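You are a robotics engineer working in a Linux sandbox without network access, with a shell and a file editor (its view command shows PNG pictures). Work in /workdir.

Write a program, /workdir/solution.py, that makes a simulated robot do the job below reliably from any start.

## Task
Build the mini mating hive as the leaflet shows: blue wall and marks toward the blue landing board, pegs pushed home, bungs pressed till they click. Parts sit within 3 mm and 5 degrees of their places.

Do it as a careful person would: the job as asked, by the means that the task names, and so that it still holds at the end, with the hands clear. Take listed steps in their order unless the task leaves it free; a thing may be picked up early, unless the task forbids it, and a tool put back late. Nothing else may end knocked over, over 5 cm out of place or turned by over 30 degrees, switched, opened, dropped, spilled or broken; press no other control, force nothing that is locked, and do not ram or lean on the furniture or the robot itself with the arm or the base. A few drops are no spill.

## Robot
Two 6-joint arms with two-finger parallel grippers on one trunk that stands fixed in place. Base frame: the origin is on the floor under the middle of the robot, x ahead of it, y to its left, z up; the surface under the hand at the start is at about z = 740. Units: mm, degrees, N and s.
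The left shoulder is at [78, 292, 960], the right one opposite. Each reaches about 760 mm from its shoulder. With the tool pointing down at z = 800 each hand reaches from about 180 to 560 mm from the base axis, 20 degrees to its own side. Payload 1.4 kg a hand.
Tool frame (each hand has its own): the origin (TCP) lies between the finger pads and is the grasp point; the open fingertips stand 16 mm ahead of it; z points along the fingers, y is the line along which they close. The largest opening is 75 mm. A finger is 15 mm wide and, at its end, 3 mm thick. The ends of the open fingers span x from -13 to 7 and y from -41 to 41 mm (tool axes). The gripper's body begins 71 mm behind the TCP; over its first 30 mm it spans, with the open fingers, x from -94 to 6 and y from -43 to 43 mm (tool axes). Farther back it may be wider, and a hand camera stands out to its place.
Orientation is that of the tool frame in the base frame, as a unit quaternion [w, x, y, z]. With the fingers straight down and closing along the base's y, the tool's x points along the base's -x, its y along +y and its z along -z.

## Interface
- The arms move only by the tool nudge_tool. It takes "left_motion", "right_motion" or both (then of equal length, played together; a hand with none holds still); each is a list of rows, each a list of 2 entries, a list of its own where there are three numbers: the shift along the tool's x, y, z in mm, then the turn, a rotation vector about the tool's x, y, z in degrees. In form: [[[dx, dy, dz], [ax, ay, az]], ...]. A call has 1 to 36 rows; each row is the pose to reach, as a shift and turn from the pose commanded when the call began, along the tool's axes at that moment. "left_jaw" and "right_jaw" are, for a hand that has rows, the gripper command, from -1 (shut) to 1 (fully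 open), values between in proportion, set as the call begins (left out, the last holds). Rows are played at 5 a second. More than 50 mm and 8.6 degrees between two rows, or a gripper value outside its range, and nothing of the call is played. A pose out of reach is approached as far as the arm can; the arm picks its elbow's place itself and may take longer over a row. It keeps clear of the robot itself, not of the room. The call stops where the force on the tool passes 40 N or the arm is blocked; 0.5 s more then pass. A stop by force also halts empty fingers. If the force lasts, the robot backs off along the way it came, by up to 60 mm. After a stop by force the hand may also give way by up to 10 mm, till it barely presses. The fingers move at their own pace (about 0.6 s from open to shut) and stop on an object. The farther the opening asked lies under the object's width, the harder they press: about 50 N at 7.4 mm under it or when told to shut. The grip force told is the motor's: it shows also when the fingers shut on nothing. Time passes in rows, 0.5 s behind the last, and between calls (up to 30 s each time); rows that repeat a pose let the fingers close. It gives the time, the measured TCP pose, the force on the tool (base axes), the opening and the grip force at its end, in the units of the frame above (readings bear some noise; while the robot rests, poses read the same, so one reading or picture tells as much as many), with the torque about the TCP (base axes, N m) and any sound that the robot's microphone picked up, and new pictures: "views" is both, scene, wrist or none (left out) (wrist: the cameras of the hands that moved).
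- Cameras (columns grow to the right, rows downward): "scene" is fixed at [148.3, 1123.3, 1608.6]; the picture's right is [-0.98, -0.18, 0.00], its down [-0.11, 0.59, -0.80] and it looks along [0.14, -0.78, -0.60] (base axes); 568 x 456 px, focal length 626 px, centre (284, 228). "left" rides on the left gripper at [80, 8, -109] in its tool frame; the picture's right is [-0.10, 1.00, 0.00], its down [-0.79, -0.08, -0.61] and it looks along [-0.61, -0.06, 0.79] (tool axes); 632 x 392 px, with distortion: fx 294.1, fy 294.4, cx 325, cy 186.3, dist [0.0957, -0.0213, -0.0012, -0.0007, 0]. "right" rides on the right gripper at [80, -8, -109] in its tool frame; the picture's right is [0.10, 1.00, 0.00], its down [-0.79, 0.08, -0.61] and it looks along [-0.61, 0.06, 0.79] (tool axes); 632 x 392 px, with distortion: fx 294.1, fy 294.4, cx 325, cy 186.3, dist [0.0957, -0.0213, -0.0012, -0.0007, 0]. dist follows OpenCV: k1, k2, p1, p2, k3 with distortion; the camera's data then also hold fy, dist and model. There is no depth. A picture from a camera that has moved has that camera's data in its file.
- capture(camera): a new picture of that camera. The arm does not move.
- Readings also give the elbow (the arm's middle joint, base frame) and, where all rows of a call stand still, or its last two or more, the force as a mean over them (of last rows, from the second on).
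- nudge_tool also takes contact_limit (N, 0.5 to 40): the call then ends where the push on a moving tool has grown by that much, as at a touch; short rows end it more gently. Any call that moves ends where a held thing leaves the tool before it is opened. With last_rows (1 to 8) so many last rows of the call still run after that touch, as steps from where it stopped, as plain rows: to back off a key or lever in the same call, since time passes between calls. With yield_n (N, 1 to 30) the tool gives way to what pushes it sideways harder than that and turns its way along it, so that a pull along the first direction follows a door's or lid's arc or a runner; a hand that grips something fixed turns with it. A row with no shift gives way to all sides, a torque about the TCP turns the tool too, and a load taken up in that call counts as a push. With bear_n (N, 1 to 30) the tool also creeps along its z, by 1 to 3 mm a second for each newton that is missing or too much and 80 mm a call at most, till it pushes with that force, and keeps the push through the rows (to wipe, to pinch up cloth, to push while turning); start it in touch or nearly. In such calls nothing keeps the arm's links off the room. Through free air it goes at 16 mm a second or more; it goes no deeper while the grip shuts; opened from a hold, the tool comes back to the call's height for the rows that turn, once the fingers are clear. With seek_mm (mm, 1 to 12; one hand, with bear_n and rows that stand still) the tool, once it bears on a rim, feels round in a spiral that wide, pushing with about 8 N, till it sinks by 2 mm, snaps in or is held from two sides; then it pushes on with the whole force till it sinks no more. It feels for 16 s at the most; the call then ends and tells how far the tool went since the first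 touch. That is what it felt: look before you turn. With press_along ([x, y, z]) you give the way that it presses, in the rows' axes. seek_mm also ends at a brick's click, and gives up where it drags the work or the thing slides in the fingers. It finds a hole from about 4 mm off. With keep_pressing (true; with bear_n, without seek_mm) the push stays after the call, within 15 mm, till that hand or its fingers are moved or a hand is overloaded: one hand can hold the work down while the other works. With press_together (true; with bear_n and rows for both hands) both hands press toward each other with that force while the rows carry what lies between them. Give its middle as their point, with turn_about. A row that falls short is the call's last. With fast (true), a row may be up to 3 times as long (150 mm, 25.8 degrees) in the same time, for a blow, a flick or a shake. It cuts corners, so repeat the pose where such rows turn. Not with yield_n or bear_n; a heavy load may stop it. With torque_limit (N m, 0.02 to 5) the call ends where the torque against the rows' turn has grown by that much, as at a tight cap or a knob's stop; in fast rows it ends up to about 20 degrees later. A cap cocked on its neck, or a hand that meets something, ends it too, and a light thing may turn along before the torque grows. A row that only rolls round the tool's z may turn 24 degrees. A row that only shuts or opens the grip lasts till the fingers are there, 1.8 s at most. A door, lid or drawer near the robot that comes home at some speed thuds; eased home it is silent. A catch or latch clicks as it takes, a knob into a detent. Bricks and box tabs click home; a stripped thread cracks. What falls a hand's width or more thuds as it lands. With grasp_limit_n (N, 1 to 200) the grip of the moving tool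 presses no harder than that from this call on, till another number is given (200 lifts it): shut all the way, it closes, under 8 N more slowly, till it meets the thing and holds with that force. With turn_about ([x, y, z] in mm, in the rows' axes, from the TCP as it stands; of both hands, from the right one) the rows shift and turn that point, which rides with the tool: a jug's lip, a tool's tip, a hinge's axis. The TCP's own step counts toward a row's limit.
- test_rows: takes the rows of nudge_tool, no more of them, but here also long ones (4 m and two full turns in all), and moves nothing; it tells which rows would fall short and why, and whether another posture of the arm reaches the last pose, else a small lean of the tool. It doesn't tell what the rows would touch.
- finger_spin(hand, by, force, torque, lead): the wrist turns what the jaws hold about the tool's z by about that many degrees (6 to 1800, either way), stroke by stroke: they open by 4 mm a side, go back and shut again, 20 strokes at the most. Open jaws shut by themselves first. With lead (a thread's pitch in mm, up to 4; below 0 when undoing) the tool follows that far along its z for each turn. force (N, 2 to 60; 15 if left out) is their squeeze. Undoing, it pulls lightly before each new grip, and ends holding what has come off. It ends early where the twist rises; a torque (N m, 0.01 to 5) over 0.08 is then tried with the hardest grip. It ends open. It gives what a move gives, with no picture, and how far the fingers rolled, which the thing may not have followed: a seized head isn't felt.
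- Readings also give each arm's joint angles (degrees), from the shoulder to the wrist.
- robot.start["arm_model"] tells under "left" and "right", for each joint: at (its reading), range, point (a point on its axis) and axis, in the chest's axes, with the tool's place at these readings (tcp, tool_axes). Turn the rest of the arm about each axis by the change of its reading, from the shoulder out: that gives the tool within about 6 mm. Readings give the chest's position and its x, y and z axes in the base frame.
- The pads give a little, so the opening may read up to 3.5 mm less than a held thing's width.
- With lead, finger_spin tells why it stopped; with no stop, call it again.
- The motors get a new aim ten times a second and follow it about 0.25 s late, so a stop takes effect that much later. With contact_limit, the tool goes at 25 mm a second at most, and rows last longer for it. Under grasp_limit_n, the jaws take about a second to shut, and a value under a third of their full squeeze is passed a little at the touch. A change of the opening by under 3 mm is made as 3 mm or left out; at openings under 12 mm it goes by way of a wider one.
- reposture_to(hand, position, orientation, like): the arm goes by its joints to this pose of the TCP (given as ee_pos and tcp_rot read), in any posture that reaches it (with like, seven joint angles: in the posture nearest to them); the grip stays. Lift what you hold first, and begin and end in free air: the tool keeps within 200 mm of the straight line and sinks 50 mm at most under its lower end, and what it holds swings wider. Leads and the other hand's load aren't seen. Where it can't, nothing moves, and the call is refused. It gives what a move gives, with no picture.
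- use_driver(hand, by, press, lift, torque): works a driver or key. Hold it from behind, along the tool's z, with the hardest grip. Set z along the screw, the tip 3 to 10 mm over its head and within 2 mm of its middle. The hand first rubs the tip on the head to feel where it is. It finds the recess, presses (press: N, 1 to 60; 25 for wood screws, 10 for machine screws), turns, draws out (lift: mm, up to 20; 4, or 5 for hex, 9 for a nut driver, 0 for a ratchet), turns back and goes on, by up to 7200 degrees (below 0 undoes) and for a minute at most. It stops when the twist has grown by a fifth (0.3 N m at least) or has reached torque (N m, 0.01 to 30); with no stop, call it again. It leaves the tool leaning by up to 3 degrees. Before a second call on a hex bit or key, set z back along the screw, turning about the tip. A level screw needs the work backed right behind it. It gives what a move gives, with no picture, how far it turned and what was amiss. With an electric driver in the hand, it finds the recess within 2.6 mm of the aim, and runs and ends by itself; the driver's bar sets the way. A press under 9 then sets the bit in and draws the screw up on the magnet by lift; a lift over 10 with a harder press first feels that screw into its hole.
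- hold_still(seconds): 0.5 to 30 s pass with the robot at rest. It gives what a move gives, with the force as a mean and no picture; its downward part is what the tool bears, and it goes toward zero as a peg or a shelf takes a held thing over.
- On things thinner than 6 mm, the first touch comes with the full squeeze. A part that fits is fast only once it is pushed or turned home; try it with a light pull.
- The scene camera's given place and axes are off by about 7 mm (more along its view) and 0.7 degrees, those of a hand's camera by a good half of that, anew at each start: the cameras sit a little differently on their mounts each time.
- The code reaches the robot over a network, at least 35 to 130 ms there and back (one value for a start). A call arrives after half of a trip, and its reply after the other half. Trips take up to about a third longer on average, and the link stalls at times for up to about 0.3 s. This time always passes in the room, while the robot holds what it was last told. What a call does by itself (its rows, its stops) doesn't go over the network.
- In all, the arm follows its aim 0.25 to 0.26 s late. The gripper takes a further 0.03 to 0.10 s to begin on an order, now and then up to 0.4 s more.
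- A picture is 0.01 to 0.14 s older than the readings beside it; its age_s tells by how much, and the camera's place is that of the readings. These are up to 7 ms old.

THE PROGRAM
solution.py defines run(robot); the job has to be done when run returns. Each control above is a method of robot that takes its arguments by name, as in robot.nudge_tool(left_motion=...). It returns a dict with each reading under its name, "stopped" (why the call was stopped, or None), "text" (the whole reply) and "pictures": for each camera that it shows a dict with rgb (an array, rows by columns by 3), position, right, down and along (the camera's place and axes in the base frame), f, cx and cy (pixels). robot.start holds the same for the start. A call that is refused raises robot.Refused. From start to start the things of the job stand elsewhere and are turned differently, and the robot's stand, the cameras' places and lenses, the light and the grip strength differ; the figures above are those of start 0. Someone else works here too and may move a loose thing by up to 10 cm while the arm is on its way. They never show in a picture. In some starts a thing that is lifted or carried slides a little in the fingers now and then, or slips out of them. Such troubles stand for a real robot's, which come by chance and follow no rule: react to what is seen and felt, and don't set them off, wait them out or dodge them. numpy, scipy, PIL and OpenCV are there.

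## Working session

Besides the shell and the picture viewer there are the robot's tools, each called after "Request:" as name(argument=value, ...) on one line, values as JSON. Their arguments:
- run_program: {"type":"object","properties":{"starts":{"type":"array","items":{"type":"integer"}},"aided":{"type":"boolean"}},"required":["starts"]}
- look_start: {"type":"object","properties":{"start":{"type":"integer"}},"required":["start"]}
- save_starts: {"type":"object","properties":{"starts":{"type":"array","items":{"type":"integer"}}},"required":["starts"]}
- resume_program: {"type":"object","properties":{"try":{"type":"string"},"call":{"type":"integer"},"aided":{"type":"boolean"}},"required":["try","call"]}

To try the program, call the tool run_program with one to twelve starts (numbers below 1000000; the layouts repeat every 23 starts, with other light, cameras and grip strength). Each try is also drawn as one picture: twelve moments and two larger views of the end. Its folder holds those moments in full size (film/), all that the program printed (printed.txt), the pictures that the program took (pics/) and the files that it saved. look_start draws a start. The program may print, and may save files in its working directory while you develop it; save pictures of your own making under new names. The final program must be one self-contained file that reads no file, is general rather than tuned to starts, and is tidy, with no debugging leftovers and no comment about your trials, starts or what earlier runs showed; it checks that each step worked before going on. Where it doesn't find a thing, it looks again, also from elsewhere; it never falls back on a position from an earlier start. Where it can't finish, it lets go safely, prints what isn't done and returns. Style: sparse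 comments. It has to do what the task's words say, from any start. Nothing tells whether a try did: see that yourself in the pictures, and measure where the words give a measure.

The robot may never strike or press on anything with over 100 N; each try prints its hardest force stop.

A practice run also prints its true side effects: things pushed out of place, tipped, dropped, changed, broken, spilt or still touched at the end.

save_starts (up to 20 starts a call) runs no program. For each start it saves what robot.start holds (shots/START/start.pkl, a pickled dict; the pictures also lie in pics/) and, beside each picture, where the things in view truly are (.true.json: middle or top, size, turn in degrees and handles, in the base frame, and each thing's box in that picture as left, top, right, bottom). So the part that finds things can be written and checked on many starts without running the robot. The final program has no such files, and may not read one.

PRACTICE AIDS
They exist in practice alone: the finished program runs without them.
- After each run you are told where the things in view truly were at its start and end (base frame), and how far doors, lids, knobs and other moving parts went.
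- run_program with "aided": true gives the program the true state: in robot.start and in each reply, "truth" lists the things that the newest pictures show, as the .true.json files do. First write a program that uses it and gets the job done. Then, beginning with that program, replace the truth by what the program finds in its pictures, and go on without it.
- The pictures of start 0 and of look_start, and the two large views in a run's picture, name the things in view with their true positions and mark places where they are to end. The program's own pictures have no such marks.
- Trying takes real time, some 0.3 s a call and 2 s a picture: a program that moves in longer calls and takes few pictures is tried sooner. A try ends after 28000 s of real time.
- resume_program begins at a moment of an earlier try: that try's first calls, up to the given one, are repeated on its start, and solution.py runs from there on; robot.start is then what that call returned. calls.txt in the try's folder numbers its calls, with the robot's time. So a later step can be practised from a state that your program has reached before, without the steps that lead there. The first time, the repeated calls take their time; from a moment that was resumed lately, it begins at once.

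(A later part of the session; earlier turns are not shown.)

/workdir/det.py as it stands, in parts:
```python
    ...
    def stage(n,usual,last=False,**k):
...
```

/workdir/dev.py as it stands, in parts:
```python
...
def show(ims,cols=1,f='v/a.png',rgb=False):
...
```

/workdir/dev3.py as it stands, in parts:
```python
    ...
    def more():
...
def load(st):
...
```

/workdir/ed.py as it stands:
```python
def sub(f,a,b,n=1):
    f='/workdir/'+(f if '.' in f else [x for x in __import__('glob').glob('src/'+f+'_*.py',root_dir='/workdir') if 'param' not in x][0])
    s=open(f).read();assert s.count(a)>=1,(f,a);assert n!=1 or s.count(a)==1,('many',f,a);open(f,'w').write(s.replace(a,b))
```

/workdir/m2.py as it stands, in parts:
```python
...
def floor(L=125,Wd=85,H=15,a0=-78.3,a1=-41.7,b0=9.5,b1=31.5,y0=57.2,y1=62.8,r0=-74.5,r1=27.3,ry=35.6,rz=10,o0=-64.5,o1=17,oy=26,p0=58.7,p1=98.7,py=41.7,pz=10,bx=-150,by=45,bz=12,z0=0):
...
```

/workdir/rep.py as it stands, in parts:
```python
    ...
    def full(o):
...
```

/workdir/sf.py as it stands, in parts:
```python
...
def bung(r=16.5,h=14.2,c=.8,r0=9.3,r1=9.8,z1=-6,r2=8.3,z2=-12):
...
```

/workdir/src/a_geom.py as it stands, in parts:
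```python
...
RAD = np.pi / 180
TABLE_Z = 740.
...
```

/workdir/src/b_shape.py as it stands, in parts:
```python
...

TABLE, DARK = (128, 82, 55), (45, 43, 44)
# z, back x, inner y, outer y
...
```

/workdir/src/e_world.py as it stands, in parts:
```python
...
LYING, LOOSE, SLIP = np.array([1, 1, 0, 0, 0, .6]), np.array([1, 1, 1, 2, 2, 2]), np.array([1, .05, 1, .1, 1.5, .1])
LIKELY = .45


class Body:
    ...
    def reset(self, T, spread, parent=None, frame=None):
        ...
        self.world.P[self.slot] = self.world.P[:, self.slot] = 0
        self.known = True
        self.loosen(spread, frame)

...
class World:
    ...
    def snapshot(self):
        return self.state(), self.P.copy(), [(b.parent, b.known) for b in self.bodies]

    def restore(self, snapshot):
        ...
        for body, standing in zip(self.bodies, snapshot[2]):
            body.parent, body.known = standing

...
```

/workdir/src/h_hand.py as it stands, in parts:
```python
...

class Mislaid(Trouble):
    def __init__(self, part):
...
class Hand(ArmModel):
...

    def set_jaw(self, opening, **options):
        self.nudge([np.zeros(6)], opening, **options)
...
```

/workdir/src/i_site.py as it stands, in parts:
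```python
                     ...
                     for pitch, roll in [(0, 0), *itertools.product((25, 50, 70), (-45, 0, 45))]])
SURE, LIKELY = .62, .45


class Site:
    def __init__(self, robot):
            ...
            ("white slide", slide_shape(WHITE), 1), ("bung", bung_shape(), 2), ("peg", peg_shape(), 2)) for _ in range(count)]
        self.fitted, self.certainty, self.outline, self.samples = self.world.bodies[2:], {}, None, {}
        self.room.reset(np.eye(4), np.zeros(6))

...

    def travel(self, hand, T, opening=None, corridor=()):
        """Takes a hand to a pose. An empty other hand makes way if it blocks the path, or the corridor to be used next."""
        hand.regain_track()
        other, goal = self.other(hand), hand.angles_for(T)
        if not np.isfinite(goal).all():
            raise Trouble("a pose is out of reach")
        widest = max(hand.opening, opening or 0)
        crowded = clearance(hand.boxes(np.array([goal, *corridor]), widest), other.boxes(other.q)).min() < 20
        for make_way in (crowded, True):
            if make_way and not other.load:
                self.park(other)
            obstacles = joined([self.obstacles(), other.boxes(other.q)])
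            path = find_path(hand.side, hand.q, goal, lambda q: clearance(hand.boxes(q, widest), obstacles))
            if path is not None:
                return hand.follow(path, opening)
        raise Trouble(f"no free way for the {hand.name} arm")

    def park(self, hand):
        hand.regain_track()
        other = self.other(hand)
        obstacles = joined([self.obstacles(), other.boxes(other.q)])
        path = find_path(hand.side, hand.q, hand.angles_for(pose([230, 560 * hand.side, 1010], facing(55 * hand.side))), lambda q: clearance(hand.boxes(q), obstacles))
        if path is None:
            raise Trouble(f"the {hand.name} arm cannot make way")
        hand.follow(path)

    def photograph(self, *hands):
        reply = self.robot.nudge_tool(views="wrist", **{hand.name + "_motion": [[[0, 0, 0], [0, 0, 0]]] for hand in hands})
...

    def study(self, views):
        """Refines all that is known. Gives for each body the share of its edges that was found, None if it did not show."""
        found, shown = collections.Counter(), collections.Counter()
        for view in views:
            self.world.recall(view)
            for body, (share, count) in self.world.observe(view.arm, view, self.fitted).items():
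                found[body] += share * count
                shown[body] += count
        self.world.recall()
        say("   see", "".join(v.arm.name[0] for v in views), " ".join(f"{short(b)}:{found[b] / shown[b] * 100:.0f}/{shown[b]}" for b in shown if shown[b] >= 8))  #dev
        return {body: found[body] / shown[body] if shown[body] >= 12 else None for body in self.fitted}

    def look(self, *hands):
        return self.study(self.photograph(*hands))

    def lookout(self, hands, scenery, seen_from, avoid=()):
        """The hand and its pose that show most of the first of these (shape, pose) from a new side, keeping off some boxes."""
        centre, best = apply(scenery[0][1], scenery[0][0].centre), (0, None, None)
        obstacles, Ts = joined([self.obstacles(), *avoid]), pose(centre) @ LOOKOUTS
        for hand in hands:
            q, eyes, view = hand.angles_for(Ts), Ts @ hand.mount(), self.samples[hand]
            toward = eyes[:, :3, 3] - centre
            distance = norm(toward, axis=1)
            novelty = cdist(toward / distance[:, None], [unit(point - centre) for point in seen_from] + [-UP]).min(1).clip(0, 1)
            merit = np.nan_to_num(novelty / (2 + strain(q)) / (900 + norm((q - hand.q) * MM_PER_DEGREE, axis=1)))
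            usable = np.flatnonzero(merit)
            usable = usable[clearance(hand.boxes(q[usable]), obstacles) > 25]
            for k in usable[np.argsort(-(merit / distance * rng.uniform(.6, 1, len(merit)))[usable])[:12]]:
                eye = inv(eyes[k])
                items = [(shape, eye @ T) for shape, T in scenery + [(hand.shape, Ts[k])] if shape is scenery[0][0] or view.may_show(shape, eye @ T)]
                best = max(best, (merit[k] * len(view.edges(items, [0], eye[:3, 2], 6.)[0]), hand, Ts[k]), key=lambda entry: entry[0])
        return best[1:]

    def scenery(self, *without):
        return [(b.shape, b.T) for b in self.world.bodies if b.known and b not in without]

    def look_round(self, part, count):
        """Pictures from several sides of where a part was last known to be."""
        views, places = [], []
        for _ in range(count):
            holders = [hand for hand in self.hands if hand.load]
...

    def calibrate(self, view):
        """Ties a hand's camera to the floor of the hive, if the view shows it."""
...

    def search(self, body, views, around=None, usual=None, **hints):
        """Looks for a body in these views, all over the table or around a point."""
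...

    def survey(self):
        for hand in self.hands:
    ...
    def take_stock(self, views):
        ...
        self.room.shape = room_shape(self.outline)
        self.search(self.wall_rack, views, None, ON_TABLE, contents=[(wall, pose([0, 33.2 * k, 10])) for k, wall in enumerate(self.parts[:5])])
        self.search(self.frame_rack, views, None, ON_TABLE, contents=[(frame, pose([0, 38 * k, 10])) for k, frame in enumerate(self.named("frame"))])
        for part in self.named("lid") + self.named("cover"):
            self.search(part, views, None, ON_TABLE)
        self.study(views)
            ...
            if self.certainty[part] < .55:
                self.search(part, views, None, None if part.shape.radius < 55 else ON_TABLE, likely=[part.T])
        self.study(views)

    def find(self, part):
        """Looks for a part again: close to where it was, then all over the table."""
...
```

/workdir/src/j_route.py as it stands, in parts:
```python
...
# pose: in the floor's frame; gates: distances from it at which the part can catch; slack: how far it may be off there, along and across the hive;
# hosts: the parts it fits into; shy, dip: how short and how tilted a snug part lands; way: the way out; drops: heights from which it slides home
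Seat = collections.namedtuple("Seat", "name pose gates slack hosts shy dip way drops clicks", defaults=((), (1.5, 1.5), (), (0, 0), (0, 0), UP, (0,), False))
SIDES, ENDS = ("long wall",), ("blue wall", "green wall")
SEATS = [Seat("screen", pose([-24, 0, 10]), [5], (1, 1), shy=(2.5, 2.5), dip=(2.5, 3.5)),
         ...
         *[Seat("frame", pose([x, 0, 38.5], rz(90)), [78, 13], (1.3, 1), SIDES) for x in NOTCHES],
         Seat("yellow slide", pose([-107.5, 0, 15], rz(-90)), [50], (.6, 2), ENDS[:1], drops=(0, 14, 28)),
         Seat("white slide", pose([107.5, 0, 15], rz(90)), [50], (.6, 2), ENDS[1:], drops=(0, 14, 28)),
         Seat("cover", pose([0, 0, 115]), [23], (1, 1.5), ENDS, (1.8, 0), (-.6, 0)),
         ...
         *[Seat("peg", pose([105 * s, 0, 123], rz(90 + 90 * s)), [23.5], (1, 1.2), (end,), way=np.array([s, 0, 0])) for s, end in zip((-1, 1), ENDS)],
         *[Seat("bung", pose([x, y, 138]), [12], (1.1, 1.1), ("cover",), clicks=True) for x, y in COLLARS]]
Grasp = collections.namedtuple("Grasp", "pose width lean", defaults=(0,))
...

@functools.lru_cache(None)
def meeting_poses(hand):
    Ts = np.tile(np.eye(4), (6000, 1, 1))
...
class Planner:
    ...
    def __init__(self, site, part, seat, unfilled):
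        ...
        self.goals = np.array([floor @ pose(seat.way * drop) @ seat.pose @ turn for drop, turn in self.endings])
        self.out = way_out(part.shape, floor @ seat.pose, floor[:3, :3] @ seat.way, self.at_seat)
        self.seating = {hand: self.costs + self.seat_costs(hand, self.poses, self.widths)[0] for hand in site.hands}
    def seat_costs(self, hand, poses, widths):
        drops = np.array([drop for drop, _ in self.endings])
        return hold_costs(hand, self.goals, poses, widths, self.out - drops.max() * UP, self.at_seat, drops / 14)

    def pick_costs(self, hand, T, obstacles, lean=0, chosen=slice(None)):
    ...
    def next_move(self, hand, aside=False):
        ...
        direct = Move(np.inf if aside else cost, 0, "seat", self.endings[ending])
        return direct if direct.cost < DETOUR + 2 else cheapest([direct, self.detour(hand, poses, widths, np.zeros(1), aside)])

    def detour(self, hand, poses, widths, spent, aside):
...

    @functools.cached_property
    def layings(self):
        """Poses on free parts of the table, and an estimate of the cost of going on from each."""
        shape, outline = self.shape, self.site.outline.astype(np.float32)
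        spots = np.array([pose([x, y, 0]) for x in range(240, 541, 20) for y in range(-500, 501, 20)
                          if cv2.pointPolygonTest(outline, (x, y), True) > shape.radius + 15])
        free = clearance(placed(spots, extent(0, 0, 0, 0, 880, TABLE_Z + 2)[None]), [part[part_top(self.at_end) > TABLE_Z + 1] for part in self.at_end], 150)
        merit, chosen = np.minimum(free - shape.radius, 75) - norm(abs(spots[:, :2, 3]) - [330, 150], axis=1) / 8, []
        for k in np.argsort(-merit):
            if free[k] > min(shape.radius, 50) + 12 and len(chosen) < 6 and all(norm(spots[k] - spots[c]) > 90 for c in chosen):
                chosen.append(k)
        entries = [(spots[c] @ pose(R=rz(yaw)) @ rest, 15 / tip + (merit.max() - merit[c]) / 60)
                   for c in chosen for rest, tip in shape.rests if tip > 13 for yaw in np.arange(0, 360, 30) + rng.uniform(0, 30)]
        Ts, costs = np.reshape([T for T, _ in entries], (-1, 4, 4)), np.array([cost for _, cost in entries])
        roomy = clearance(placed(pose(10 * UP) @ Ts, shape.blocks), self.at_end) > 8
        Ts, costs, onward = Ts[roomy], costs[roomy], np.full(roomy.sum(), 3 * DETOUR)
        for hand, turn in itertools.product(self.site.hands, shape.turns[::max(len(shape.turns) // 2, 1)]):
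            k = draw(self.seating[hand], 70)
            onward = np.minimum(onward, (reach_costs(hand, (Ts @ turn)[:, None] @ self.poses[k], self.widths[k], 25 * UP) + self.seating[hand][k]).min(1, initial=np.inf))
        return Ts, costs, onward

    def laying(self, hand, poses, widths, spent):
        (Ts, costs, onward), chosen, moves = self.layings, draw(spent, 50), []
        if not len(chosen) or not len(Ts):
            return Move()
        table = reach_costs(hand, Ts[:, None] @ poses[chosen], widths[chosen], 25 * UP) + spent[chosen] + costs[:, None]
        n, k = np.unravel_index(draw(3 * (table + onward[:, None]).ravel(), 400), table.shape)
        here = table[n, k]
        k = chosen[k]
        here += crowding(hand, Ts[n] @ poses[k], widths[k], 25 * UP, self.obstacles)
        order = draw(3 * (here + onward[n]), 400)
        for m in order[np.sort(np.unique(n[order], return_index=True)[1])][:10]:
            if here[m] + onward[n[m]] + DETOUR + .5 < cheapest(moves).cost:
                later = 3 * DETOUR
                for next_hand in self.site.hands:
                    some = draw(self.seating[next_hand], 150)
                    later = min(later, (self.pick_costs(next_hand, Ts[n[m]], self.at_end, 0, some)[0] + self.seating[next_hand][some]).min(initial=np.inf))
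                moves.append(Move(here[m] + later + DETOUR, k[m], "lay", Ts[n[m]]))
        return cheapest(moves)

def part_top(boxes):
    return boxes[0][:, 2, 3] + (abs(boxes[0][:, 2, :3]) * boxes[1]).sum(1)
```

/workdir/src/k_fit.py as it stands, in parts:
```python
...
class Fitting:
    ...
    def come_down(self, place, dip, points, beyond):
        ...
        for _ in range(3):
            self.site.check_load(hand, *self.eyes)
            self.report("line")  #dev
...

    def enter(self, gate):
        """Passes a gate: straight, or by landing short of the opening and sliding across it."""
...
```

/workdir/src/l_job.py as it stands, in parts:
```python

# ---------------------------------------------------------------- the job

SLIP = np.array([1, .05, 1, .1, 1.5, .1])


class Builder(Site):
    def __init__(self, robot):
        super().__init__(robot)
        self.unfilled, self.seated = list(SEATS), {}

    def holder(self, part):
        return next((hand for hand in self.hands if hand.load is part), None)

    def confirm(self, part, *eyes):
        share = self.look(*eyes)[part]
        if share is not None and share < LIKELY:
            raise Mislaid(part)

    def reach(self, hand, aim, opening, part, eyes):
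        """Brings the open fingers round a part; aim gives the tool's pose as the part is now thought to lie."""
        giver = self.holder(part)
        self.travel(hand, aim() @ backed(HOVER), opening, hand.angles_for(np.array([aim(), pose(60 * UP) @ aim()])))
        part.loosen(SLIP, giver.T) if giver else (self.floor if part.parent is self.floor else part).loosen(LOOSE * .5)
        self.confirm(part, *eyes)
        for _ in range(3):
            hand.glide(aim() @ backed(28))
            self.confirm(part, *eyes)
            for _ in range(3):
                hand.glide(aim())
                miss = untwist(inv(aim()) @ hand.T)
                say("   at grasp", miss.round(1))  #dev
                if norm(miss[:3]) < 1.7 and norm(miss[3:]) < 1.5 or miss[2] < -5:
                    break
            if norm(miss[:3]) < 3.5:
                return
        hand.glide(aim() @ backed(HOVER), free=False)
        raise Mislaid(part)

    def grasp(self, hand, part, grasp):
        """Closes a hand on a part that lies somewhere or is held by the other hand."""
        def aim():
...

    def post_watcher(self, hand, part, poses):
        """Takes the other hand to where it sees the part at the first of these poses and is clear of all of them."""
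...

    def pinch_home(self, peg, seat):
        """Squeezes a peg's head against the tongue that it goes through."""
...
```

```bash
cd /workdir && cat > /tmp/e2.py <<'EOF'
from ed import sub
sub('h','''class Mislaid(Trouble):''','''class NoWay(Trouble):
    """An arm cannot get to a pose."""


class Mislaid(Trouble):''')
sub('h','''    def set_jaw(self''','''    def click_home(self, point):
        """Presses down with a point of the tool, harder and harder, till something clicks or the wrist can do no more."""
        for force in range(4, 33, 4):
            if not self.clicked and abs(self.give(self.link, point, force * UP)).max() < 11.5:
                self.bear(point, -force * UP)
                say("   pressed", force, self.T[2, 3].round(1), self.reply[self.name + "_wrist_force"], self.clicked)  #dev

    def set_jaw(self''')
sub('i','''SURE, LIKELY = .62, .45
''','''PARKED = np.array([-57., 10, 82, 72, 90, 0])
''')
sub('i','''        self.fitted, self.certainty, self.outline, self.samples = self.world.bodies[2:], {}, None, {}
''','''        self.bases = [self.floor, self.wall_rack, self.frame_rack, self.small_rack]
        self.fitted, self.certainty, self.outline, self.samples = self.bases + self.parts, {}, None, {}
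''')
s=open('src/i_site.py').read()
a=s.index('    def travel(');b=s.index('    def photograph(')
s=s[:a]+'''    def travel(self, hand, T, opening=None, corridor=()):
        """Takes a hand to a pose. An empty other hand makes way if it blocks the path, or the corridor to be used next."""
        other, goal = self.other(hand), hand.angles_for(T)
        if not np.isfinite(goal).all():
            raise NoWay("a pose is out of reach")
        widest = max(hand.opening, opening or 0)
        crowded = clearance(hand.boxes(np.array([goal, *corridor]), widest), other.boxes(other.q)).min() < 20
        for make_way in (crowded, True):
            if make_way and not other.load:
                self.park(other)
            if self.move(hand, goal, opening):
                return
        raise NoWay(f"no free way for the {hand.name} arm")

    def move(self, hand, goal, opening=None):
        other, widest = self.other(hand), max(hand.opening, opening or 0)
        obstacles = joined([self.obstacles(), other.boxes(other.q)])
        path = find_path(hand.side, hand.q, goal, lambda q: clearance(hand.boxes(q, widest), obstacles))
        if path is not None:
            hand.follow(path, opening)
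        return path is not None

    def park(self, hand):
        if abs(hand.q - PARKED).max() > 4 and not self.move(hand, PARKED):
            raise NoWay(f"the {hand.name} arm cannot make way")

'''+s[b:]
a=s.index('    def study(');b=s.index('    def scenery(')
s=s[:a]+'''    def study(self, views):
        """Refines all that is known. Gives for each body the share of edges found on it and on what it holds, NaN if it did not show."""
        found, shown = collections.Counter(), collections.Counter()
        for view in views:
            self.world.recall(view)
            for body, (share, count) in self.world.observe(view.arm, view, self.fitted).items():
                for whole in (body, body.parent):
                    found[whole] += share * count
                    shown[whole] += count
        self.world.recall()
        say("   see", "".join(v.arm.name[0] for v in views), " ".join(f"{short(b)}:{found[b] / shown[b] * 100:.0f}/{shown[b]}" for b in self.fitted if shown[b] >= 8))  #dev
        return {body: found[body] / shown[body] if shown[body] >= (12 if body.loose else 50) else np.nan for body in self.fitted}

    def look(self, hands, *suspects):
        """A suspect that fits the new pictures badly may have moved, and is tried again with more freedom."""
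        views = self.photograph(*hands)
        shares = self.study(views)
        for body in suspects:
            if shares[body] < .62:
                before = self.world.snapshot()
                body.shake(5)
                again = self.study(views)
                if again[body] > max(shares[body] + .08, body.least):
                    say("   shifted", body.name, untwist(inv(before[0][1][self.world.bodies.index(body)]) @ body.local).round(1))  #dev
                    shares = again
                else:
                    self.world.restore(before)
        return shares

    def lookout(self, hands, scenery, seen_from, avoid=(), nearest=0):
        """The hand and its pose that show most of the first of these (shape, pose) from a new side, keeping off some boxes."""
        centre, best = apply(scenery[0][1], scenery[0][0].centre), (0, None, None)
        obstacles, Ts = joined([self.obstacles(), *avoid]), pose(centre) @ LOOKOUTS[norm(LOOKOUTS[:, :3, 3], axis=1) > nearest]
        for hand in hands:
            q, eyes, view = hand.angles_for(Ts), Ts @ hand.mount(), self.samples[hand]
            toward = eyes[:, :3, 3] - centre
            distance = norm(toward, axis=1)
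            novelty = cdist(toward / distance[:, None], [unit(point - centre) for point in seen_from] + [-UP]).min(1).clip(0, 1)
            merit = np.nan_to_num(novelty / (2 + strain(q)) / (900 + norm((q - hand.q) * MM_PER_DEGREE, axis=1)))
            usable = np.flatnonzero(merit)
            usable = usable[clearance(hand.boxes(q[usable]), obstacles) > 25]
            for k in usable[np.argsort(-(merit / distance * rng.uniform(.6, 1, len(merit)))[usable])[:12]]:
                eye = inv(eyes[k])
                items = [(shape, eye @ T) for shape, T in scenery + [(hand.shape, Ts[k])] if shape is scenery[0][0] or view.may_show(shape, eye @ T)]
                best = max(best, (merit[k] * (len(view.edges(items, [0], eye[:3, 2], 6.)[0]) + 1), hand, Ts[k]), key=lambda entry: entry[0])
        return best[1:]

'''+s[b:]
a=s.index('    def look_round(');b=s.index('    def calibrate(')
s=s[:a]+'''    def look_round(self, body, *distances):
        """Pictures from several sides of where something was last known to be, from at least these distances."""
        views, holders = [], [hand for hand in self.hands if hand.load]
        places = [hand.camera()[:3, 3] for hand in holders]
        for nearest in distances:
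            hand, T = self.lookout([h for h in self.hands if not h.load], [(body.shape, body.T)] + self.scenery(body) + [(h.shape, h.T) for h in holders],
                                   places, [h.boxes(h.q) for h in holders], nearest)
            if hand:
                places.append((T @ hand.mount())[:3, 3])
                with contextlib.suppress(NoWay):
                    self.travel(hand, T)
                    views += self.photograph(hand)
        return views

    def look_over(self):
        """Pictures of the whole table."""
        views = []
        for hand in [h for h in self.hands if not h.load]:
            for x, y, yaw, pitch in OVERVIEW:
                T = pose([x, y * hand.side, 965], facing(yaw * hand.side, pitch))
                q = hand.angles_for(T[None])
                if strain(q)[0] < np.inf and clearance(hand.boxes(q), self.obstacles())[0] > 15:
                    with contextlib.suppress(NoWay):
                        self.park(self.other(hand))
                        self.travel(hand, T)
                        views += self.photograph(hand)
        return views

'''+s[b:]
a=s.index('    def search(');b=s.index('    def survey(')
s=s[:a]+'''    def search(self, body, views, rests=(), around=None, **hints):
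        """Looks for a body in these views, all over the table or around a point."""
        built = any(part.parent is self.floor for part in self.parts)
        low = np.r_[np.maximum(self.outline.min(0) - 30, (100, -650)), TABLE_Z + 1]
        high = np.r_[np.minimum(self.outline.max(0), (860, 720)), TABLE_Z + (175 if built or body.shape.radius > 70 else 105)]
        if around is not None:
            low[:2], high[:2] = around[:2] - 115 - body.shape.radius, around[:2] + 115 + body.shape.radius
            high[2] = max(high[2], around[2] + body.shape.radius)
        self.certainty[body] = locate(self.world, body, views, low, high, rests, **hints)
        self.world.recall()
        say("  search", body.name, round(self.certainty[body], 2), around is not None, body.T[:3, 3].round(), rotvec(body.T[:3, :3]).round())  #dev
        return self.certainty[body] > LIKELY

'''+s[b:]
s=s.replace('views, None, ON_TABLE, contents','views, [ON_TABLE], contents').replace('views, None, ON_TABLE)','views, [ON_TABLE])')
s=s.replace('self.search(part, views, None, None if part.shape.radius < 55 else ON_TABLE, likely=[part.T])','self.search(part, views, [ON_TABLE] * (part.shape.radius > 55), likely=[part.T])')
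a=s.index('    def find(')
s=s[:a]+'''    def find(self, body):
        """Looks for something again: close to where it was, then all over the table."""
        say(" find", body.name)  #dev
        body.shake(3)
        views = self.look_round(body, 180, 180, 0, 0)
        for everywhere in (False, True):
            if everywhere:
                views += self.look_over()
            shares = self.study(views)
            for base in self.bases:
                if base is not body and shares[base] < ASTRAY:
                    self.relocate(base, views, everywhere)
            if self.relocate(body, views, everywhere):
                return
        raise Trouble(f"the {body.name} was not found")

    def relocate(self, body, views, everywhere):
        """Finds a body with all that it holds. One that has not moved after all shows faintly, and is trusted on fewer edges."""
        last, parent, before = body.T, body.parent, self.world.snapshot()
        rests = [pose(last[2, 3] * UP, last[:3, :3])] + [rest for rest, _ in body.shape.rests[:3]] if body.loose else [ON_TABLE]
        if not self.search(body, views, rests, None if everywhere else apply(last, body.shape.centre), likely=[last],
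                           contents=[(part, part.local) for part in self.parts if part.parent is body]):
            self.world.restore(before)
            return False
        say("  moved by", np.round(difference(body.shape, last, body.T), 1))  #dev
        if max(difference(body.shape, last, body.T)) < 3:
            body.attach(parent)
            body.least = FAINT
        return True
'''
open('src/i_site.py','w').write(s)
sub('e','LIKELY = .45\n','LIKELY, ASTRAY, FAINT = .45, .35, .27\n')
sub('e','''        self.known = True
''','''        self.known, self.least = True, LIKELY
''')
sub('e','''[(b.parent, b.known) for b in self.bodies]''','''[(b.parent, b.known, b.least) for b in self.bodies]''')
sub('e','body.parent, body.known = standing','body.parent, body.known, body.least = standing')
sub('b','''TABLE, DARK = (128''','''def nearest_turn(shape, home, T):
    """Of the poses that look like home, the one closest to T."""
    homes = home @ shape.turns
    return homes[np.trace(inv(homes) @ T, axis1=1, axis2=2).argmax()]


def difference(shape, home, T, way=UP, allowance=0.):
    """How far the middle of a shape is shifted from home, less an allowance along a way, and how far it is turned."""
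    home = nearest_turn(shape, home, T)
    shift, turn = apply(T, shape.centre) - apply(home, shape.centre), rotvec((inv(home) @ T)[:3, :3])
    return norm(shift - way * np.clip(shift @ way, 0, allowance)), norm(turn[:2] if len(shape.turns) > 2 else turn)


TABLE, DARK = (128''')
# ---- route
sub('j','''# hosts: the parts it fits into; shy, dip: how short and how tilted a snug part lands; way: the way out; drops: heights from which it slides home
Seat = collections.namedtuple("Seat", "name pose gates slack hosts shy dip way drops clicks", defaults=((), (1.5, 1.5), (), (0, 0), (0, 0), UP, (0,), False))''',
'''# hosts: the parts it fits into; shy, dip: how short and how tilted a snug part lands; way: the way out;
# drops: heights from which it slides home; hover: where it waits, if not on its way out
Seat = collections.namedtuple("Seat", "name pose gates slack hosts shy dip way drops hover", defaults=((), (1.5, 1.5), (), (0, 0), (0, 0), UP, (0,), ()))''')
sub('j','ENDS[:1], drops=(0, 14, 28))','ENDS[:1], drops=(0, 14, 28), hover=(-13, 0, 66))')
sub('j','ENDS[1:], drops=(0, 14, 28))','ENDS[1:], drops=(0, 14, 28), hover=(13, 0, 66))')
sub('j',', ("cover",), clicks=True)',', ("cover",))')
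sub('j','''@functools.lru_cache(None)
def meeting_poses''','''def hover_shift(shape, base, seat, obstacles):
    return base[:3, :3] @ seat.hover if seat.hover else way_out(shape, base @ seat.pose, base[:3, :3] @ seat.way, obstacles)


@functools.lru_cache(None)
def meeting_poses''')
sub('j','self.out = way_out(part.shape, floor @ seat.pose, floor[:3, :3] @ seat.way, self.at_seat)','self.out = hover_shift(part.shape, floor, seat, self.at_seat)')
sub('j','''        drops = np.array([drop for drop, _ in self.endings])
        return hold_costs(hand, self.goals, poses, widths, self.out - drops.max() * UP, self.at_seat, drops / 14)
''','''        """A bung is best pressed from straight above."""
        costs, endings = hold_costs(hand, self.goals, poses, widths, self.out, self.at_seat, [drop / 14 for drop, _ in self.endings])
        return costs + (self.part.name == "bung") * 6 * (1 + poses[:, 2, 2]), endings
''')
sub('j','''        return direct if direct.cost < DETOUR + 2 else cheapest([direct, self.detour(hand, poses, widths, np.zeros(1), aside)])
''','''        best = direct if direct.cost < DETOUR + 2 else cheapest([direct, self.detour(hand, poses, widths, np.zeros(1), aside)])
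        return best if best.kind else self.tipping(hand)
''')
sub('j','''    @functools.cached_property
    def layings(self):
        """Poses on free parts of the table, and an estimate of the cost of going on from each."""
        shape, outline = self.shape, self.site.outline.astype(np.float32)
        spots = np.array([pose([x, y, 0]) for x in range(240, 541, 20) for y in range(-500, 501, 20)
                          if cv2.pointPolygonTest(outline, (x, y), True) > shape.radius + 15])
        free = clearance(placed(spots, extent(0, 0, 0, 0, 880, TABLE_Z + 2)[None]), [part[part_top(self.at_end) > TABLE_Z + 1] for part in self.at_end], 150)
        merit, chosen = np.minimum(free - shape.radius, 75) - norm(abs(spots[:, :2, 3]) - [330, 150], axis=1) / 8, []
        for k in np.argsort(-merit):
            if free[k] > min(shape.radius, 50) + 12 and len(chosen) < 6 and all(norm(spots[k] - spots[c]) > 90 for c in chosen):
                chosen.append(k)
        entries = [(spots[c] @ pose(R=rz(yaw)) @ rest, 15 / tip + (merit.max() - merit[c]) / 60)
                   for c in chosen for rest, tip in shape.rests if tip > 13 for yaw in np.arange(0, 360, 30) + rng.uniform(0, 30)]
''','''    @functools.cached_property
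    def free_spots(self):
        """Places on the table with room for the part, each with a cost."""
        radius, outline = self.shape.radius, self.site.outline.astype(np.float32)
        spots = np.array([pose([x, y, 0]) for x in range(240, 541, 20) for y in range(-500, 501, 20)
                          if cv2.pointPolygonTest(outline, (x, y), True) > min(radius, 80) + 15])
        free = clearance(placed(spots, extent(0, 0, 0, 0, 880, TABLE_Z + 25)[None] + [0, 0, -11, 0, 0, 11]), [part[self.at_end[0][:, 2, 3] > TABLE_Z] for part in self.at_end], 150)
        merit, chosen = np.minimum(free - radius, 75) - norm(abs(spots[:, :2, 3]) - [330, 150], axis=1) / 8, []
        for k in np.argsort(-merit):
            if free[k] > min(radius, 50) + 12 and len(chosen) < 6 and all(norm(spots[k] - spots[c]) > 90 for c in chosen):
                chosen.append(k)
        return [(spots[k], (merit.max() - merit[k]) / 60) for k in chosen]

    def tipping(self, hand):
        """The last resort: the part is set on the table as low as it can be held, and may tip over there."""
        moves, shape, local = [], self.shape, self.part.local
        for (spot, cost), yaw, pitch, roll in itertools.product(self.free_spots, range(-120, 121, 40), (0, 25, 50, 75), (-90, -45, 0, 45, 90)):
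            T = pose(R=facing(yaw, pitch, roll)) @ local
            middle = apply(T, shape.weight_centre)
            height = middle[2] - apply(T, shape.vertices)[:, 2].min()
            T = spot @ pose((TABLE_Z + height) * UP - middle) @ T
            moves.append(Move(cost + height / 10, 0, "lay", T))
        tools, widths = np.reshape([move.details for move in moves], (-1, 4, 4)) @ inv(local), np.full(len(moves), hand.width)
        costs = reach_costs(hand, tools, widths, 25 * UP)
        moves = [move._replace(cost=move.cost + cost) for move, cost in zip(moves, costs)]
        for move in sorted(moves, key=lambda move: move.cost)[:min(60, np.isfinite(costs).sum())]:
            roomy = clearance(placed((pose(10 * UP) @ move.details)[None], shape.blocks), self.obstacles)[0] > 5
            if roomy and crowding(hand, (move.details @ inv(local))[None], widths[:1], 25 * UP, self.obstacles)[0] < np.inf:
                return move
        return Move()

    @functools.cached_property
    def layings(self):
        """Poses on free parts of the table, and an estimate of the cost of going on from each."""
        shape = self.shape
        entries = [(spot @ pose(R=rz(yaw)) @ rest, 15 / tip + cost)
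                   for spot, cost in self.free_spots for rest, tip in shape.rests if tip > 13 for yaw in np.arange(0, 360, 30) + rng.uniform(0, 30)]
''')
sub('j','extent(0, 0, 0, 0, 880, TABLE_Z + 25)[None] + [0, 0, -11, 0, 0, 11])','extent(0, 0, 0, 0, 880, TABLE_Z + 2)[None])')
s=open('src/j_route.py').read();s=s[:s.index('\n\ndef part_top')];open('src/j_route.py','w').write(s.rstrip('\n')+'\n')
EOF
python3 /tmp/e2.py && python3 - <<'EOF'
exec(open('/workdir/src/a_geom.py').read())
for q in ([-57., 10, 82, 72, 90, 0],[-59,17,76,87,90,0],[-57., 5, 85, 75, 90, 0]):
    T=forward(1,np.array(q));print(T[:3,3].round(),T[:3,2].round(2),(T@camera_mount(1))[:3,3].round())
EOF
```

```text
[ 243.  582. 1028.] [ 0.15  0.23 -0.96] [ 178.  497. 1111.]
[ 215.  558. 1019.] [-0. -0. -1.] [ 167.  494. 1128.]
[ 228.  558. 1039.] [ 0.14  0.22 -0.97] [ 163.  474. 1124.]
```

```bash
cd /workdir && python3 - <<'EOF'
from ed import sub
sub('j','self.at_end[0][:, 2, 3] > TABLE_Z]','self.at_end[0][:, 2, 3] > TABLE_Z - 20]')
s=open('src/k_fit.py').read()
s=s.replace('self.site.check_load(hand, *self.eyes)','self.site.check_load(hand, self.eyes)')
a=s.index('    def enter(')
s=s[:a]+'''    def sweep_signs(self):
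        """The ways to sweep along and across the hive, easiest first: the wrist should lift the part rather than dig it in."""
        hand, seat, mouth = self.hand, self.seat, max(self.seat.gates, default=0) * UP
        q = hand.angles_for(self.tool(mouth))
        easy = [hand.rises(q, apply(self.part.local, self.middle), way) for way in self.base.T[:3, :2].T] if np.isfinite(q).all() else 1
        options = np.array(list(itertools.product((1, -1), repeat=2)))
        tools = np.array([[self.tool(mouth + lift * UP, signs * seat.dip) for lift in (0, 15)] for signs in options])
        costs = strain(hand.angles_for(tools)).max(1) + (options != easy) @ np.where(seat.shy, .4, .001 - 2 * any(seat.shy) * 0)
        best = options[costs.argmin()]
        return best, -best if costs[(options == -best).all(1)][0] < np.inf else best

    def enter(self, gate):
        """Passes a gate: straight, or by landing short of the opening and sliding across it."""
        hand, seat, choices = self.hand, self.seat, self.sweep_signs()
        points = self.foot if gate == seat.gates[0] else self.part.shape.vertices
        for attempt in range(6):
            shy = np.array(seat.shy) if any(seat.shy) else 2.5 * (np.argsort(np.argsort(seat.slack)) == attempt % 3 - 1)
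            signs = choices[attempt // 3]
            if shy.any():
                self.land(np.r_[-signs * shy, gate], signs * seat.dip, points)
                for axis in np.flatnonzero(shy):
                    self.sweep(signs[axis] * np.eye(3)[axis], 2, gate - 3)
                hand.glide(self.tool(np.r_[1.5 * signs * (shy > 0), max(gate - 7, -2)]), free=False)
            else:
                arc = self.come_down(gate * UP, (0, 0), points, 1.5)
                hand.drive(np.vstack([arc, hand.line(arc[-1], self.tool(max(gate - 7, -2) * UP))]))
            self.report(f"ENTER {self.part.name} {gate} try {attempt} {'ok' if self.level() < gate - 2.5 else 'no'}")  #dev
            if self.level() < gate - 2.5:
                return
            hand.glide(pose(3 * UP) @ hand.T, free=False)
        raise Trouble(f"the {self.part.name} does not go in")

    def follow_wall(self):
        """Sets a slide's lower edge against its wall, which then leads it into the guides."""
        hand, (gate,), outward = self.hand, self.seat.gates, unit(np.multiply(self.seat.hover, [1, 1, 0]))
        for _ in range(4):
            for _ in range(3):
                hand.glide(self.tool((gate + 8) * UP - 2.5 * outward, 1.5 * outward[:2]), free=False)
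                self.site.check_load(hand, self.eyes)
                self.report("wall")  #dev
                place = self.places(self.middle)
                if place @ outward < .3 and abs(place[1]) < 2:
                    break
            hand.glide(self.tool((gate - 12) * UP - 2 * outward, 1.5 * outward[:2]), free=False)
            self.site.check_load(hand, self.eyes)
            inside = self.level() < gate - 4 and self.places(self.middle) @ outward < 3
            self.report(f"ENTER {self.part.name} {'ok' if inside else 'no'}")  #dev
            if inside:
                return
            hand.glide(pose((gate + 8 - self.level()) * UP) @ hand.T, free=False)
        raise Trouble(f"the {self.part.name} does not go in")

    def lower(self, stop):
        hand, point = self.hand, apply(self.part.local, self.middle)
        for depth in (1.5, 5)[:1 + bool(self.seat.gates)]:
            if self.level() > stop + 1:
                hand.glide(self.tool((stop - depth) * UP), free=False)
                self.report("lowered")  #dev
        if self.part.name == "bung" and self.seat.gates:
            return hand.click_home(point)
        for force in (4, 8):
            if self.seat.gates and self.level() > stop + 1.5:
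                hand.bear(point, -force * UP)
                self.report(f"pressed {force}")  #dev
        if self.seat.gates and self.level() > stop + 3.5:
            raise Trouble(f"the {self.part.name} is stuck")

    def slide_in(self):
        """Lands a peg's tip just before its hole and slides it in as far as it goes easily."""
        inward, (gate,) = -self.seat.way, self.seat.gates
        try:
            for _ in range(4):
                self.land(-(gate + 2) * inward, 2 * inward, self.foot)
                self.sweep(inward, 4 - gate)
                for short in (11, 4):
                    if self.places(self.middle) @ inward > 2 - gate:
                        self.hand.glide(self.tool(-short * inward - UP), free=False)
                        self.report("slid")  #dev
                self.report(f"ENTER peg {'ok' if self.places(self.middle) @ inward > 9 - gate else 'no'}")  #dev
                if self.places(self.middle) @ inward > 9 - gate:
                    return
                self.hand.glide(self.tool(-(gate + 3) * inward + .5 * UP), free=False)
        except Trouble:
            self.hand.glide(self.tool(-(gate + 3) * inward + .5 * UP), free=False)
            raise
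        raise Trouble("the peg does not go in")

    def run(self, stop=0.):
        site, hand, part, base, seat = self.site, self.hand, self.part, self.base, self.seat
        hover = pose(hover_shift(part.shape, base.T, seat, site.obstacles(part))) @ self.goal(dip=self.sweep_signs()[0] * seat.dip)
        site.travel(hand, hover @ inv(part.local))
        say("   q", hand.name, hand.link.round())  #dev
        part.shake(2)
        if seat.gates:
            base.shake(2)
            first, halfway, last = (self.goal(height * seat.way) for height in (seat.gates[0] + 3, seat.gates[0] / 2, stop))
            self.eyes = site.post_watcher(hand, part, np.array([first, hover, halfway, last]))
        site.check_load(hand, self.eyes)
        if not seat.way[2]:
            self.slide_in()
        elif seat.hover:
            self.follow_wall()
        else:
            for gate in seat.gates:
                self.enter(gate)
        if seat.way[2]:
            self.lower(stop)
        left_at = self.goal() if seat.way[2] else part.T
        hand.carry(None)
        part.reset(left_at, [1.2, 1.2, 1 + stop / 4, 1, 1, 1.5], base if seat.gates else None)
        site.release(hand, hand.width)
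        base.shake(bool(seat.gates))
        if not site.confirm(part, self.eyes) > 0:
            raise Mislaid(part)
'''
s=s.replace("np.where(seat.shy, .4, .001 - 2 * any(seat.shy) * 0)","np.where(seat.shy, .4, .001)")
open('src/k_fit.py','w').write(s)

s=open('src/l_job.py').read()
s='''
# ---------------------------------------------------------------- the job

class Builder(Site):
    def __init__(self, robot):
        super().__init__(robot)
        self.unfilled, self.seated = list(SEATS), {}

    def holder(self, part):
        return next((hand for hand in self.hands if hand.load is part), None)

    def confirm(self, part, eyes):
        share = self.look(eyes, *[base for base in self.bases if base is part.parent], part)[part]
        if share < part.least:
            raise Mislaid(part)
        return share

    def roomy_opening(self, hand, T, width, *more):
        """How wide the fingers can open round something, at a pose and on the way from it."""
        other, Ts = self.other(hand), np.array([T @ backed(distance) for distance in (0, 15, 30, HOVER)] * 2)
        obstacles = joined([self.obstacles(), other.boxes(other.q)])
        for play in (22, 17, 13):
            if clearance(hand_boxes(Ts, np.repeat([width + play, width + 1.7 * play], 4)), obstacles).min() > .3:
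                return min(width + play, 75)
        return width + FINGER_PLAY

    def reach(self, hand, aim, opening, part, eyes):
        """Brings the fingers to a part; aim gives the tool's pose as the part is now thought to lie."""
        def miss(distance):
            return untwist(inv(aim() @ backed(distance)) @ hand.T)

        self.travel(hand, aim() @ backed(HOVER), opening, hand.angles_for(np.array([aim(), pose(60 * UP) @ aim()])))
        (self.floor if part.parent is self.floor else part).shake(1)
        self.confirm(part, eyes)
        for attempt in range(3):
            hand.glide(aim() @ backed(31), free=not attempt)
            part.shake(.3 + attempt)
            self.confirm(part, eyes)
            for _ in range(2):
                if norm(miss(31)[:2]) > 2.2:
                    hand.glide(aim() @ backed(31))
            for _ in range(3):
                hand.glide(aim())
                off = miss(0)
                say("   at grasp", off.round(1), opening)  #dev
                if norm(off[:3]) < 1.7 and norm(off[3:]) < 1.5 or off[2] < -5:
                    break
            if norm(off[:3]) < 3.5:
                return
        hand.glide(aim() @ backed(HOVER), free=False)
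        raise Mislaid(part)

    def grasp(self, hand, part, grasp):
        """Closes a hand on a part that lies somewhere or is held by the other hand."""
        def aim():
            return part.T @ grasp.pose @ leaning(grasp.lean)

        giver = self.holder(part)
        self.reach(hand, aim, self.roomy_opening(hand, aim(), grasp.width + abs(grasp.lean) / 4), part, [hand, giver] if giver else [hand])
        hand.set_jaw(0, grasp_limit_n=7 if grasp.lean else 200)
        say("   width", hand.opening, grasp.width, hand.reply[hand.name + "_gripper_force"])  #dev
        if hand.empty or not -4.5 < hand.opening - grasp.width < 3.5 + abs(grasp.lean) / 3:
            self.release(hand, max(grasp.width, hand.opening))
            raise Mislaid(part)
        if giver:
            giver.carry(None)
        hand.carry(part, grasp.width)
        in_tool = untwist(inv(aim()) @ hand.T) * [1, 0, 1, 0, 1, 0]
        part.reset(hand.T @ inv(grasp.pose @ twist(in_tool)), [.8, .3, .8, .8, 1.2, .6], hand, hand.T)
        if giver:
            self.release(giver, giver.width)

    def release(self, hand, width):
        hand.relax()
        hand.set_jaw(self.roomy_opening(hand, hand.T, width), grasp_limit_n=200)
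        hand.glide(hand.T @ backed(HOVER))

    def pick(self, hand, part, grasp):
        out, rack = way_out(part.shape, part.T, UP, self.obstacles(part)), part.parent
        self.grasp(hand, part, grasp)
        hand.glide(pose(out) @ hand.T, free=False)
        if grasp.lean:
            hand.set_jaw(0, grasp_limit_n=200)
            say("   width", hand.opening)  #dev
        if rack:
            rack.shake(1.5)
        part.loosen(SLIP * 2 + [0, 0, 0, abs(grasp.lean) / 8, 0, 0], hand.T)
        self.check_load(hand, [hand])

    def check_load(self, hand, eyes):
        """Looks how the part sits in the fingers, and whether the hive is still in its place."""
        part = hand.load
        part.shake(.5)
        shares = self.look(eyes, self.floor, part)
        say("   in hand", untwist(part.local).round(1))  #dev
        if hand.empty:
            raise Mislaid(part)
        if shares[self.floor] < ASTRAY:
            raise Mislaid(self.floor)
        if shares[part] < part.least:
            self.review_load(hand)

    def review_load(self, hand):
        """Looks from the side for a part that has shifted in the fingers."""
        part, last = hand.load, hand.load.T
        views = self.photograph(hand) + self.look_round(part, 0, 0)
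        slips = [hand.T @ pose([0, 0, z], ry(a)) @ part.local for a in range(-40, 41, 8) for z in (0, 7)]
        before = self.world.snapshot()
        found = self.search(part, views, around=apply(last, part.shape.centre), likely=slips)
        if found and clearance(placed(part.T[None], part.shape.blocks), hand_boxes(hand.T, hand.opening))[0] < 3:
            part.attach(hand)
            part.least = FAINT if max(difference(part.shape, last, part.T)) < 3 else LIKELY
            say("  slipped by", np.round(difference(part.shape, last, part.T), 1))  #dev
        else:
            self.world.restore(before)
            part.shake(3)

'''+s[s.index('    def post_watcher('):s.index('    def pinch_home(')]+'''    def seat_frame(self, seat):
        return self.floor.T @ pose(self.host_offset(seat)) @ seat.pose

    def best_hand(self, part, seat, poses, width):
        """The hand, and which of these tool poses at a seat it takes most easily."""
        costs = np.array([hold_costs(hand, self.seat_frame(seat)[None], poses, np.full(len(poses), width), 0 * UP, self.obstacles(part))[0] + 3 * poses[:, 2, 2]
                          for hand in self.hands])
        if not np.isfinite(costs.min()):
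            raise Trouble(f"the {part.name} cannot be reached")
        return self.hands[costs.min(1).argmin()], poses[costs.min(0).argmin()]

    def pinch_home(self, peg, seat):
        """Pushes a peg home by squeezing its head toward the tongue that it goes through."""
        width = 5 - apply(inv(self.seat_frame(seat)) @ peg.T, peg.shape.vertices)[:, 0].min()
        poses = np.array([pose([5 - width / 2, 0, 7.3 + 6 * abs(np.sin(tilt * RAD))], rz(turn) @ ry(tilt) @ DOWN) @ backed(16)
                          for turn in (90, -90) for tilt in range(-45, 46, 15)])
        hand, chosen = self.best_hand(peg, seat, poses, width)
        self.reach(hand, lambda: self.seat_frame(seat) @ chosen, width + 13, peg, [hand])
        hand.set_jaw(0, grasp_limit_n=200)
        hand.set_jaw(0)
        span = hand.opening
        say("   pinched", round(width, 1), span)  #dev
        peg.reset(self.seat_frame(seat) @ pose([min(20 - span, 0), 0, 0]), [1, 1, 1, 1, 1, 1.5], self.floor)
        self.release(hand, span)
        self.confirm(peg, [hand])
        if not 17.5 < span < 21.3:
            raise Trouble("the peg is not home")

    def press_home(self, bung, seat):
        """Presses on a bung with shut fingers."""
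        top = apply(inv(self.seat_frame(seat)) @ bung.T, bung.shape.vertices)[:, 2].max()
        poses = np.array([pose((top + 1) * UP, rz(turn) @ ry(tilt) @ DOWN) @ backed(16) for turn in range(0, 360, 30) for tilt in (-15, 0, 15)])
        hand, chosen = self.best_hand(bung, seat, poses, 0)
        self.reach(hand, lambda: self.seat_frame(seat) @ chosen, 0, bung, [hand])
        hand.click_home([0, 0, 16])
        hand.relax()
        hand.glide(hand.T @ backed(HOVER))
        bung.shake(2)
        self.confirm(bung, [hand])

    def host_offset(self, seat):
        """How far the parts that a seat fits into stand off their own places, at its mouth."""
        mouth = seat.pose[:3, 3] + max(seat.gates, default=0) * seat.way
        shifts = [apply(part.local @ inv(home), mouth) - mouth for part, home in self.seated.items() if part.name in seat.hosts]
        return np.mean(shifts, 0) * [1, 1, 0] if shifts else np.zeros(3)

    def is_at(self, part, seat, allowance=0.):
        """Whether a part is at its seat; with an allowance, whether it has got that close on its way in."""
        off = difference(part.shape, seat.pose, inv(self.floor.T) @ part.T, seat.way, allowance)
        if off[0] < 30: say(" deviation", np.round(off, 1), untwist(inv(self.floor.T @ seat.pose) @ part.T).round(1), allowance)  #dev
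        return np.less(off, (4.5, 14) if allowance else (2.5, 4)).all()

    def secure(self, part, seat):
        """Tells whether a part is home. A peg or a bung that is part way in is pushed home first."""
        if part.name == "peg" and self.is_at(part, seat, 17):
            self.pinch_home(part, seat)
            return True
        if part.name == "bung":
            if not self.clicked() and self.is_at(part, seat, 9):
                self.press_home(part, seat)
                if not self.clicked():
                    raise Trouble("the bung does not click")
            return self.clicked() and self.is_at(part, seat, 3)
        return self.is_at(part, seat)

    def clicked(self):
        return any(hand.clicked for hand in self.hands)

    def advance(self, part, seat, aside=False):
        """Takes a part one stage toward its seat, or out of the way."""
        planner, hand = Planner(self, part, seat, self.unfilled), self.holder(part)
        if not hand:
            move = planner.first_move(aside)
            if not move.kind:
                raise Trouble(f"the {part.name} cannot be grasped")
            hand = move.details
            say(" pick", part.name, hand.name, move.kind, round(move.cost, 1), "lean", move.grasp.lean, "w", move.grasp.width, untwist(move.grasp.pose).round())  #dev
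            self.pick(hand, part, move.grasp)
        move = planner.next_move(hand, aside)
        say(" move", part.name, hand.name, move.kind, round(move.cost, 1))  #dev
        if move.kind == "seat":
            drop, turn = move.details
            Fitting(self, hand, self.floor, seat._replace(pose=seat.pose @ turn)).run(drop)
        elif move.kind == "lay":
            Fitting(self, hand, self.room, Seat(part.name, move.details)).run()
        elif move.kind == "pass":
            self.travel(hand, move.details[0])
            self.grasp(self.other(hand), part, move.details[1])
        else:
            raise Trouble(f"there is no place for the {part.name}")

    def recover(self, trouble):
        """Lifts what is still held clear, and looks for what has gone astray."""
        say(" TROUBLE", repr(trouble))  #dev
        lost = [trouble.part] if isinstance(trouble, Mislaid) else []
        for hand, part in [(hand, hand.load) for hand in self.hands if hand.load]:
            hand.set_jaw(0, grasp_limit_n=200)
            if hand.empty:
                hand.carry(None)
                falls = np.array([pose(-height * UP) @ part.T for height in range(0, 400, 5)])
                part.reset(falls[np.argmax(clearance(placed(falls, part.shape.blocks), self.obstacles(part)) < 0)], LOOSE)
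                self.certainty[part], lost = 0, [body for body in lost if body is not part]
                say(" DROPPED", part.name)  #dev
            else:
                hand.glide(pose(way_out(part.shape, part.T, UP, self.obstacles(part))) @ hand.T, free=False)
        for body in lost:
            if self.holder(body):
                self.review_load(self.holder(body))
            else:
                self.certainty[body] = 0

    def refresh(self, body):
        if self.certainty[body] < .7 and not self.holder(body):
            self.certainty[body] = 0
            self.find(body)
            if self.certainty[body] < .6:
                self.find(body)
            self.certainty[body] = 1

    def persist(self, part, done, stage):
        """Repeats a stage with a part until it is done, getting over what goes wrong on the way."""
        trouble = reason = None
        for _ in range(12):
            try:
                if trouble:
                    self.recover(trouble)
                trouble = None
                self.refresh(self.floor)
                self.refresh(part)
                if not self.holder(part) and done():
                    return
                stage()
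            except Trouble as new:
                trouble = reason = new
        raise Trouble(f"{reason or 'it does not stay in its place'}")

    def in_the_way(self, part, seat):
        """Whether a small part lies on the hive's floor or on another part, or would be out of reach beside the walls."""
        planner = Planner(self, part, seat, self.unfilled)
        boxes = placed(part.T[None], part.shape.blocks)
        others = [b for b in self.parts + [self.floor] if b is not part and b.known]
        if clearance(boxes, joined([placed(b.T, b.shape.blocks) for b in others]))[0] < 4:
            return True
        now, later = (min(planner.pick_costs(hand, part.T, obstacles)[0].min() for hand in self.hands) for obstacles in (planner.obstacles, planner.at_seat))
        return later > now + 3

    def clear_site(self):
        for part in self.parts[:13:-1]:
            seat, lay = next(s for s in SEATS if s.name == part.name), part.T
            if self.in_the_way(part, seat):
                say("aside", part.name)  #dev
                self.persist(part, lambda: gap(lay, part.T)[0] > 25 and not self.in_the_way(part, seat), lambda: self.advance(part, seat, True))

    def fill(self, seat):
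        """Of like parts it takes the nearest one."""
        part = min((part for part in self.named(seat.name) if part not in self.seated), key=lambda part: norm(part.T[:2, 3]))
        for hand in self.hands:
            hand.clicked = False
        self.persist(part, lambda: self.secure(part, seat), lambda: self.advance(part, seat))
        part.attach(self.floor)
        self.seated[part] = nearest_turn(part.shape, seat.pose, part.local)
        self.unfilled.pop(0)
'''
s=s.replace("def roomy_opening(self, hand, T, width, *more):","def roomy_opening(self, hand, T, width):")
open('src/l_job.py','w').write(s)
sub('i','''        self.fitted, self.certainty, self.outline, self.samples = self.bases + self.parts, {}, None, {}''','''        self.fitted, self.certainty, self.outline, self.samples = self.bases + self.parts, {self.floor: 1}, None, {}''')
EOF
grep -n "def post_watcher" -A 14 src/l_job.py | head -20
```

```text
118:    def post_watcher(self, hand, part, poses):
119-        """Takes the other hand to where it sees the part at the first of these poses and is clear of all of them."""
120-        other, tools = self.other(hand), poses @ inv(part.local)
121-        q = hand.angles_for(np.concatenate([tools, tools @ backed(HOVER)]))
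122-        boxes = hand.boxes(np.vstack([q[np.isfinite(q).all(1)], hand.q]))
123-        scenery = [(part.shape, poses[0]), (hand.shape, tools[0])] + self.scenery(part)
124-        _, T = self.lookout([other], scenery, [(tools[0] @ hand.mount())[:3, 3]], [(boxes[0].reshape(-1, 4, 4), boxes[1].reshape(-1, 3))])
125-        if T is None:
126-            self.park(other)
127-            return [hand]
128-        self.travel(other, T)
129-        return [other, hand]
130-
131-    def seat_frame(self, seat):
132-        return self.floor.T @ pose(self.host_offset(seat)) @ seat.pose
```

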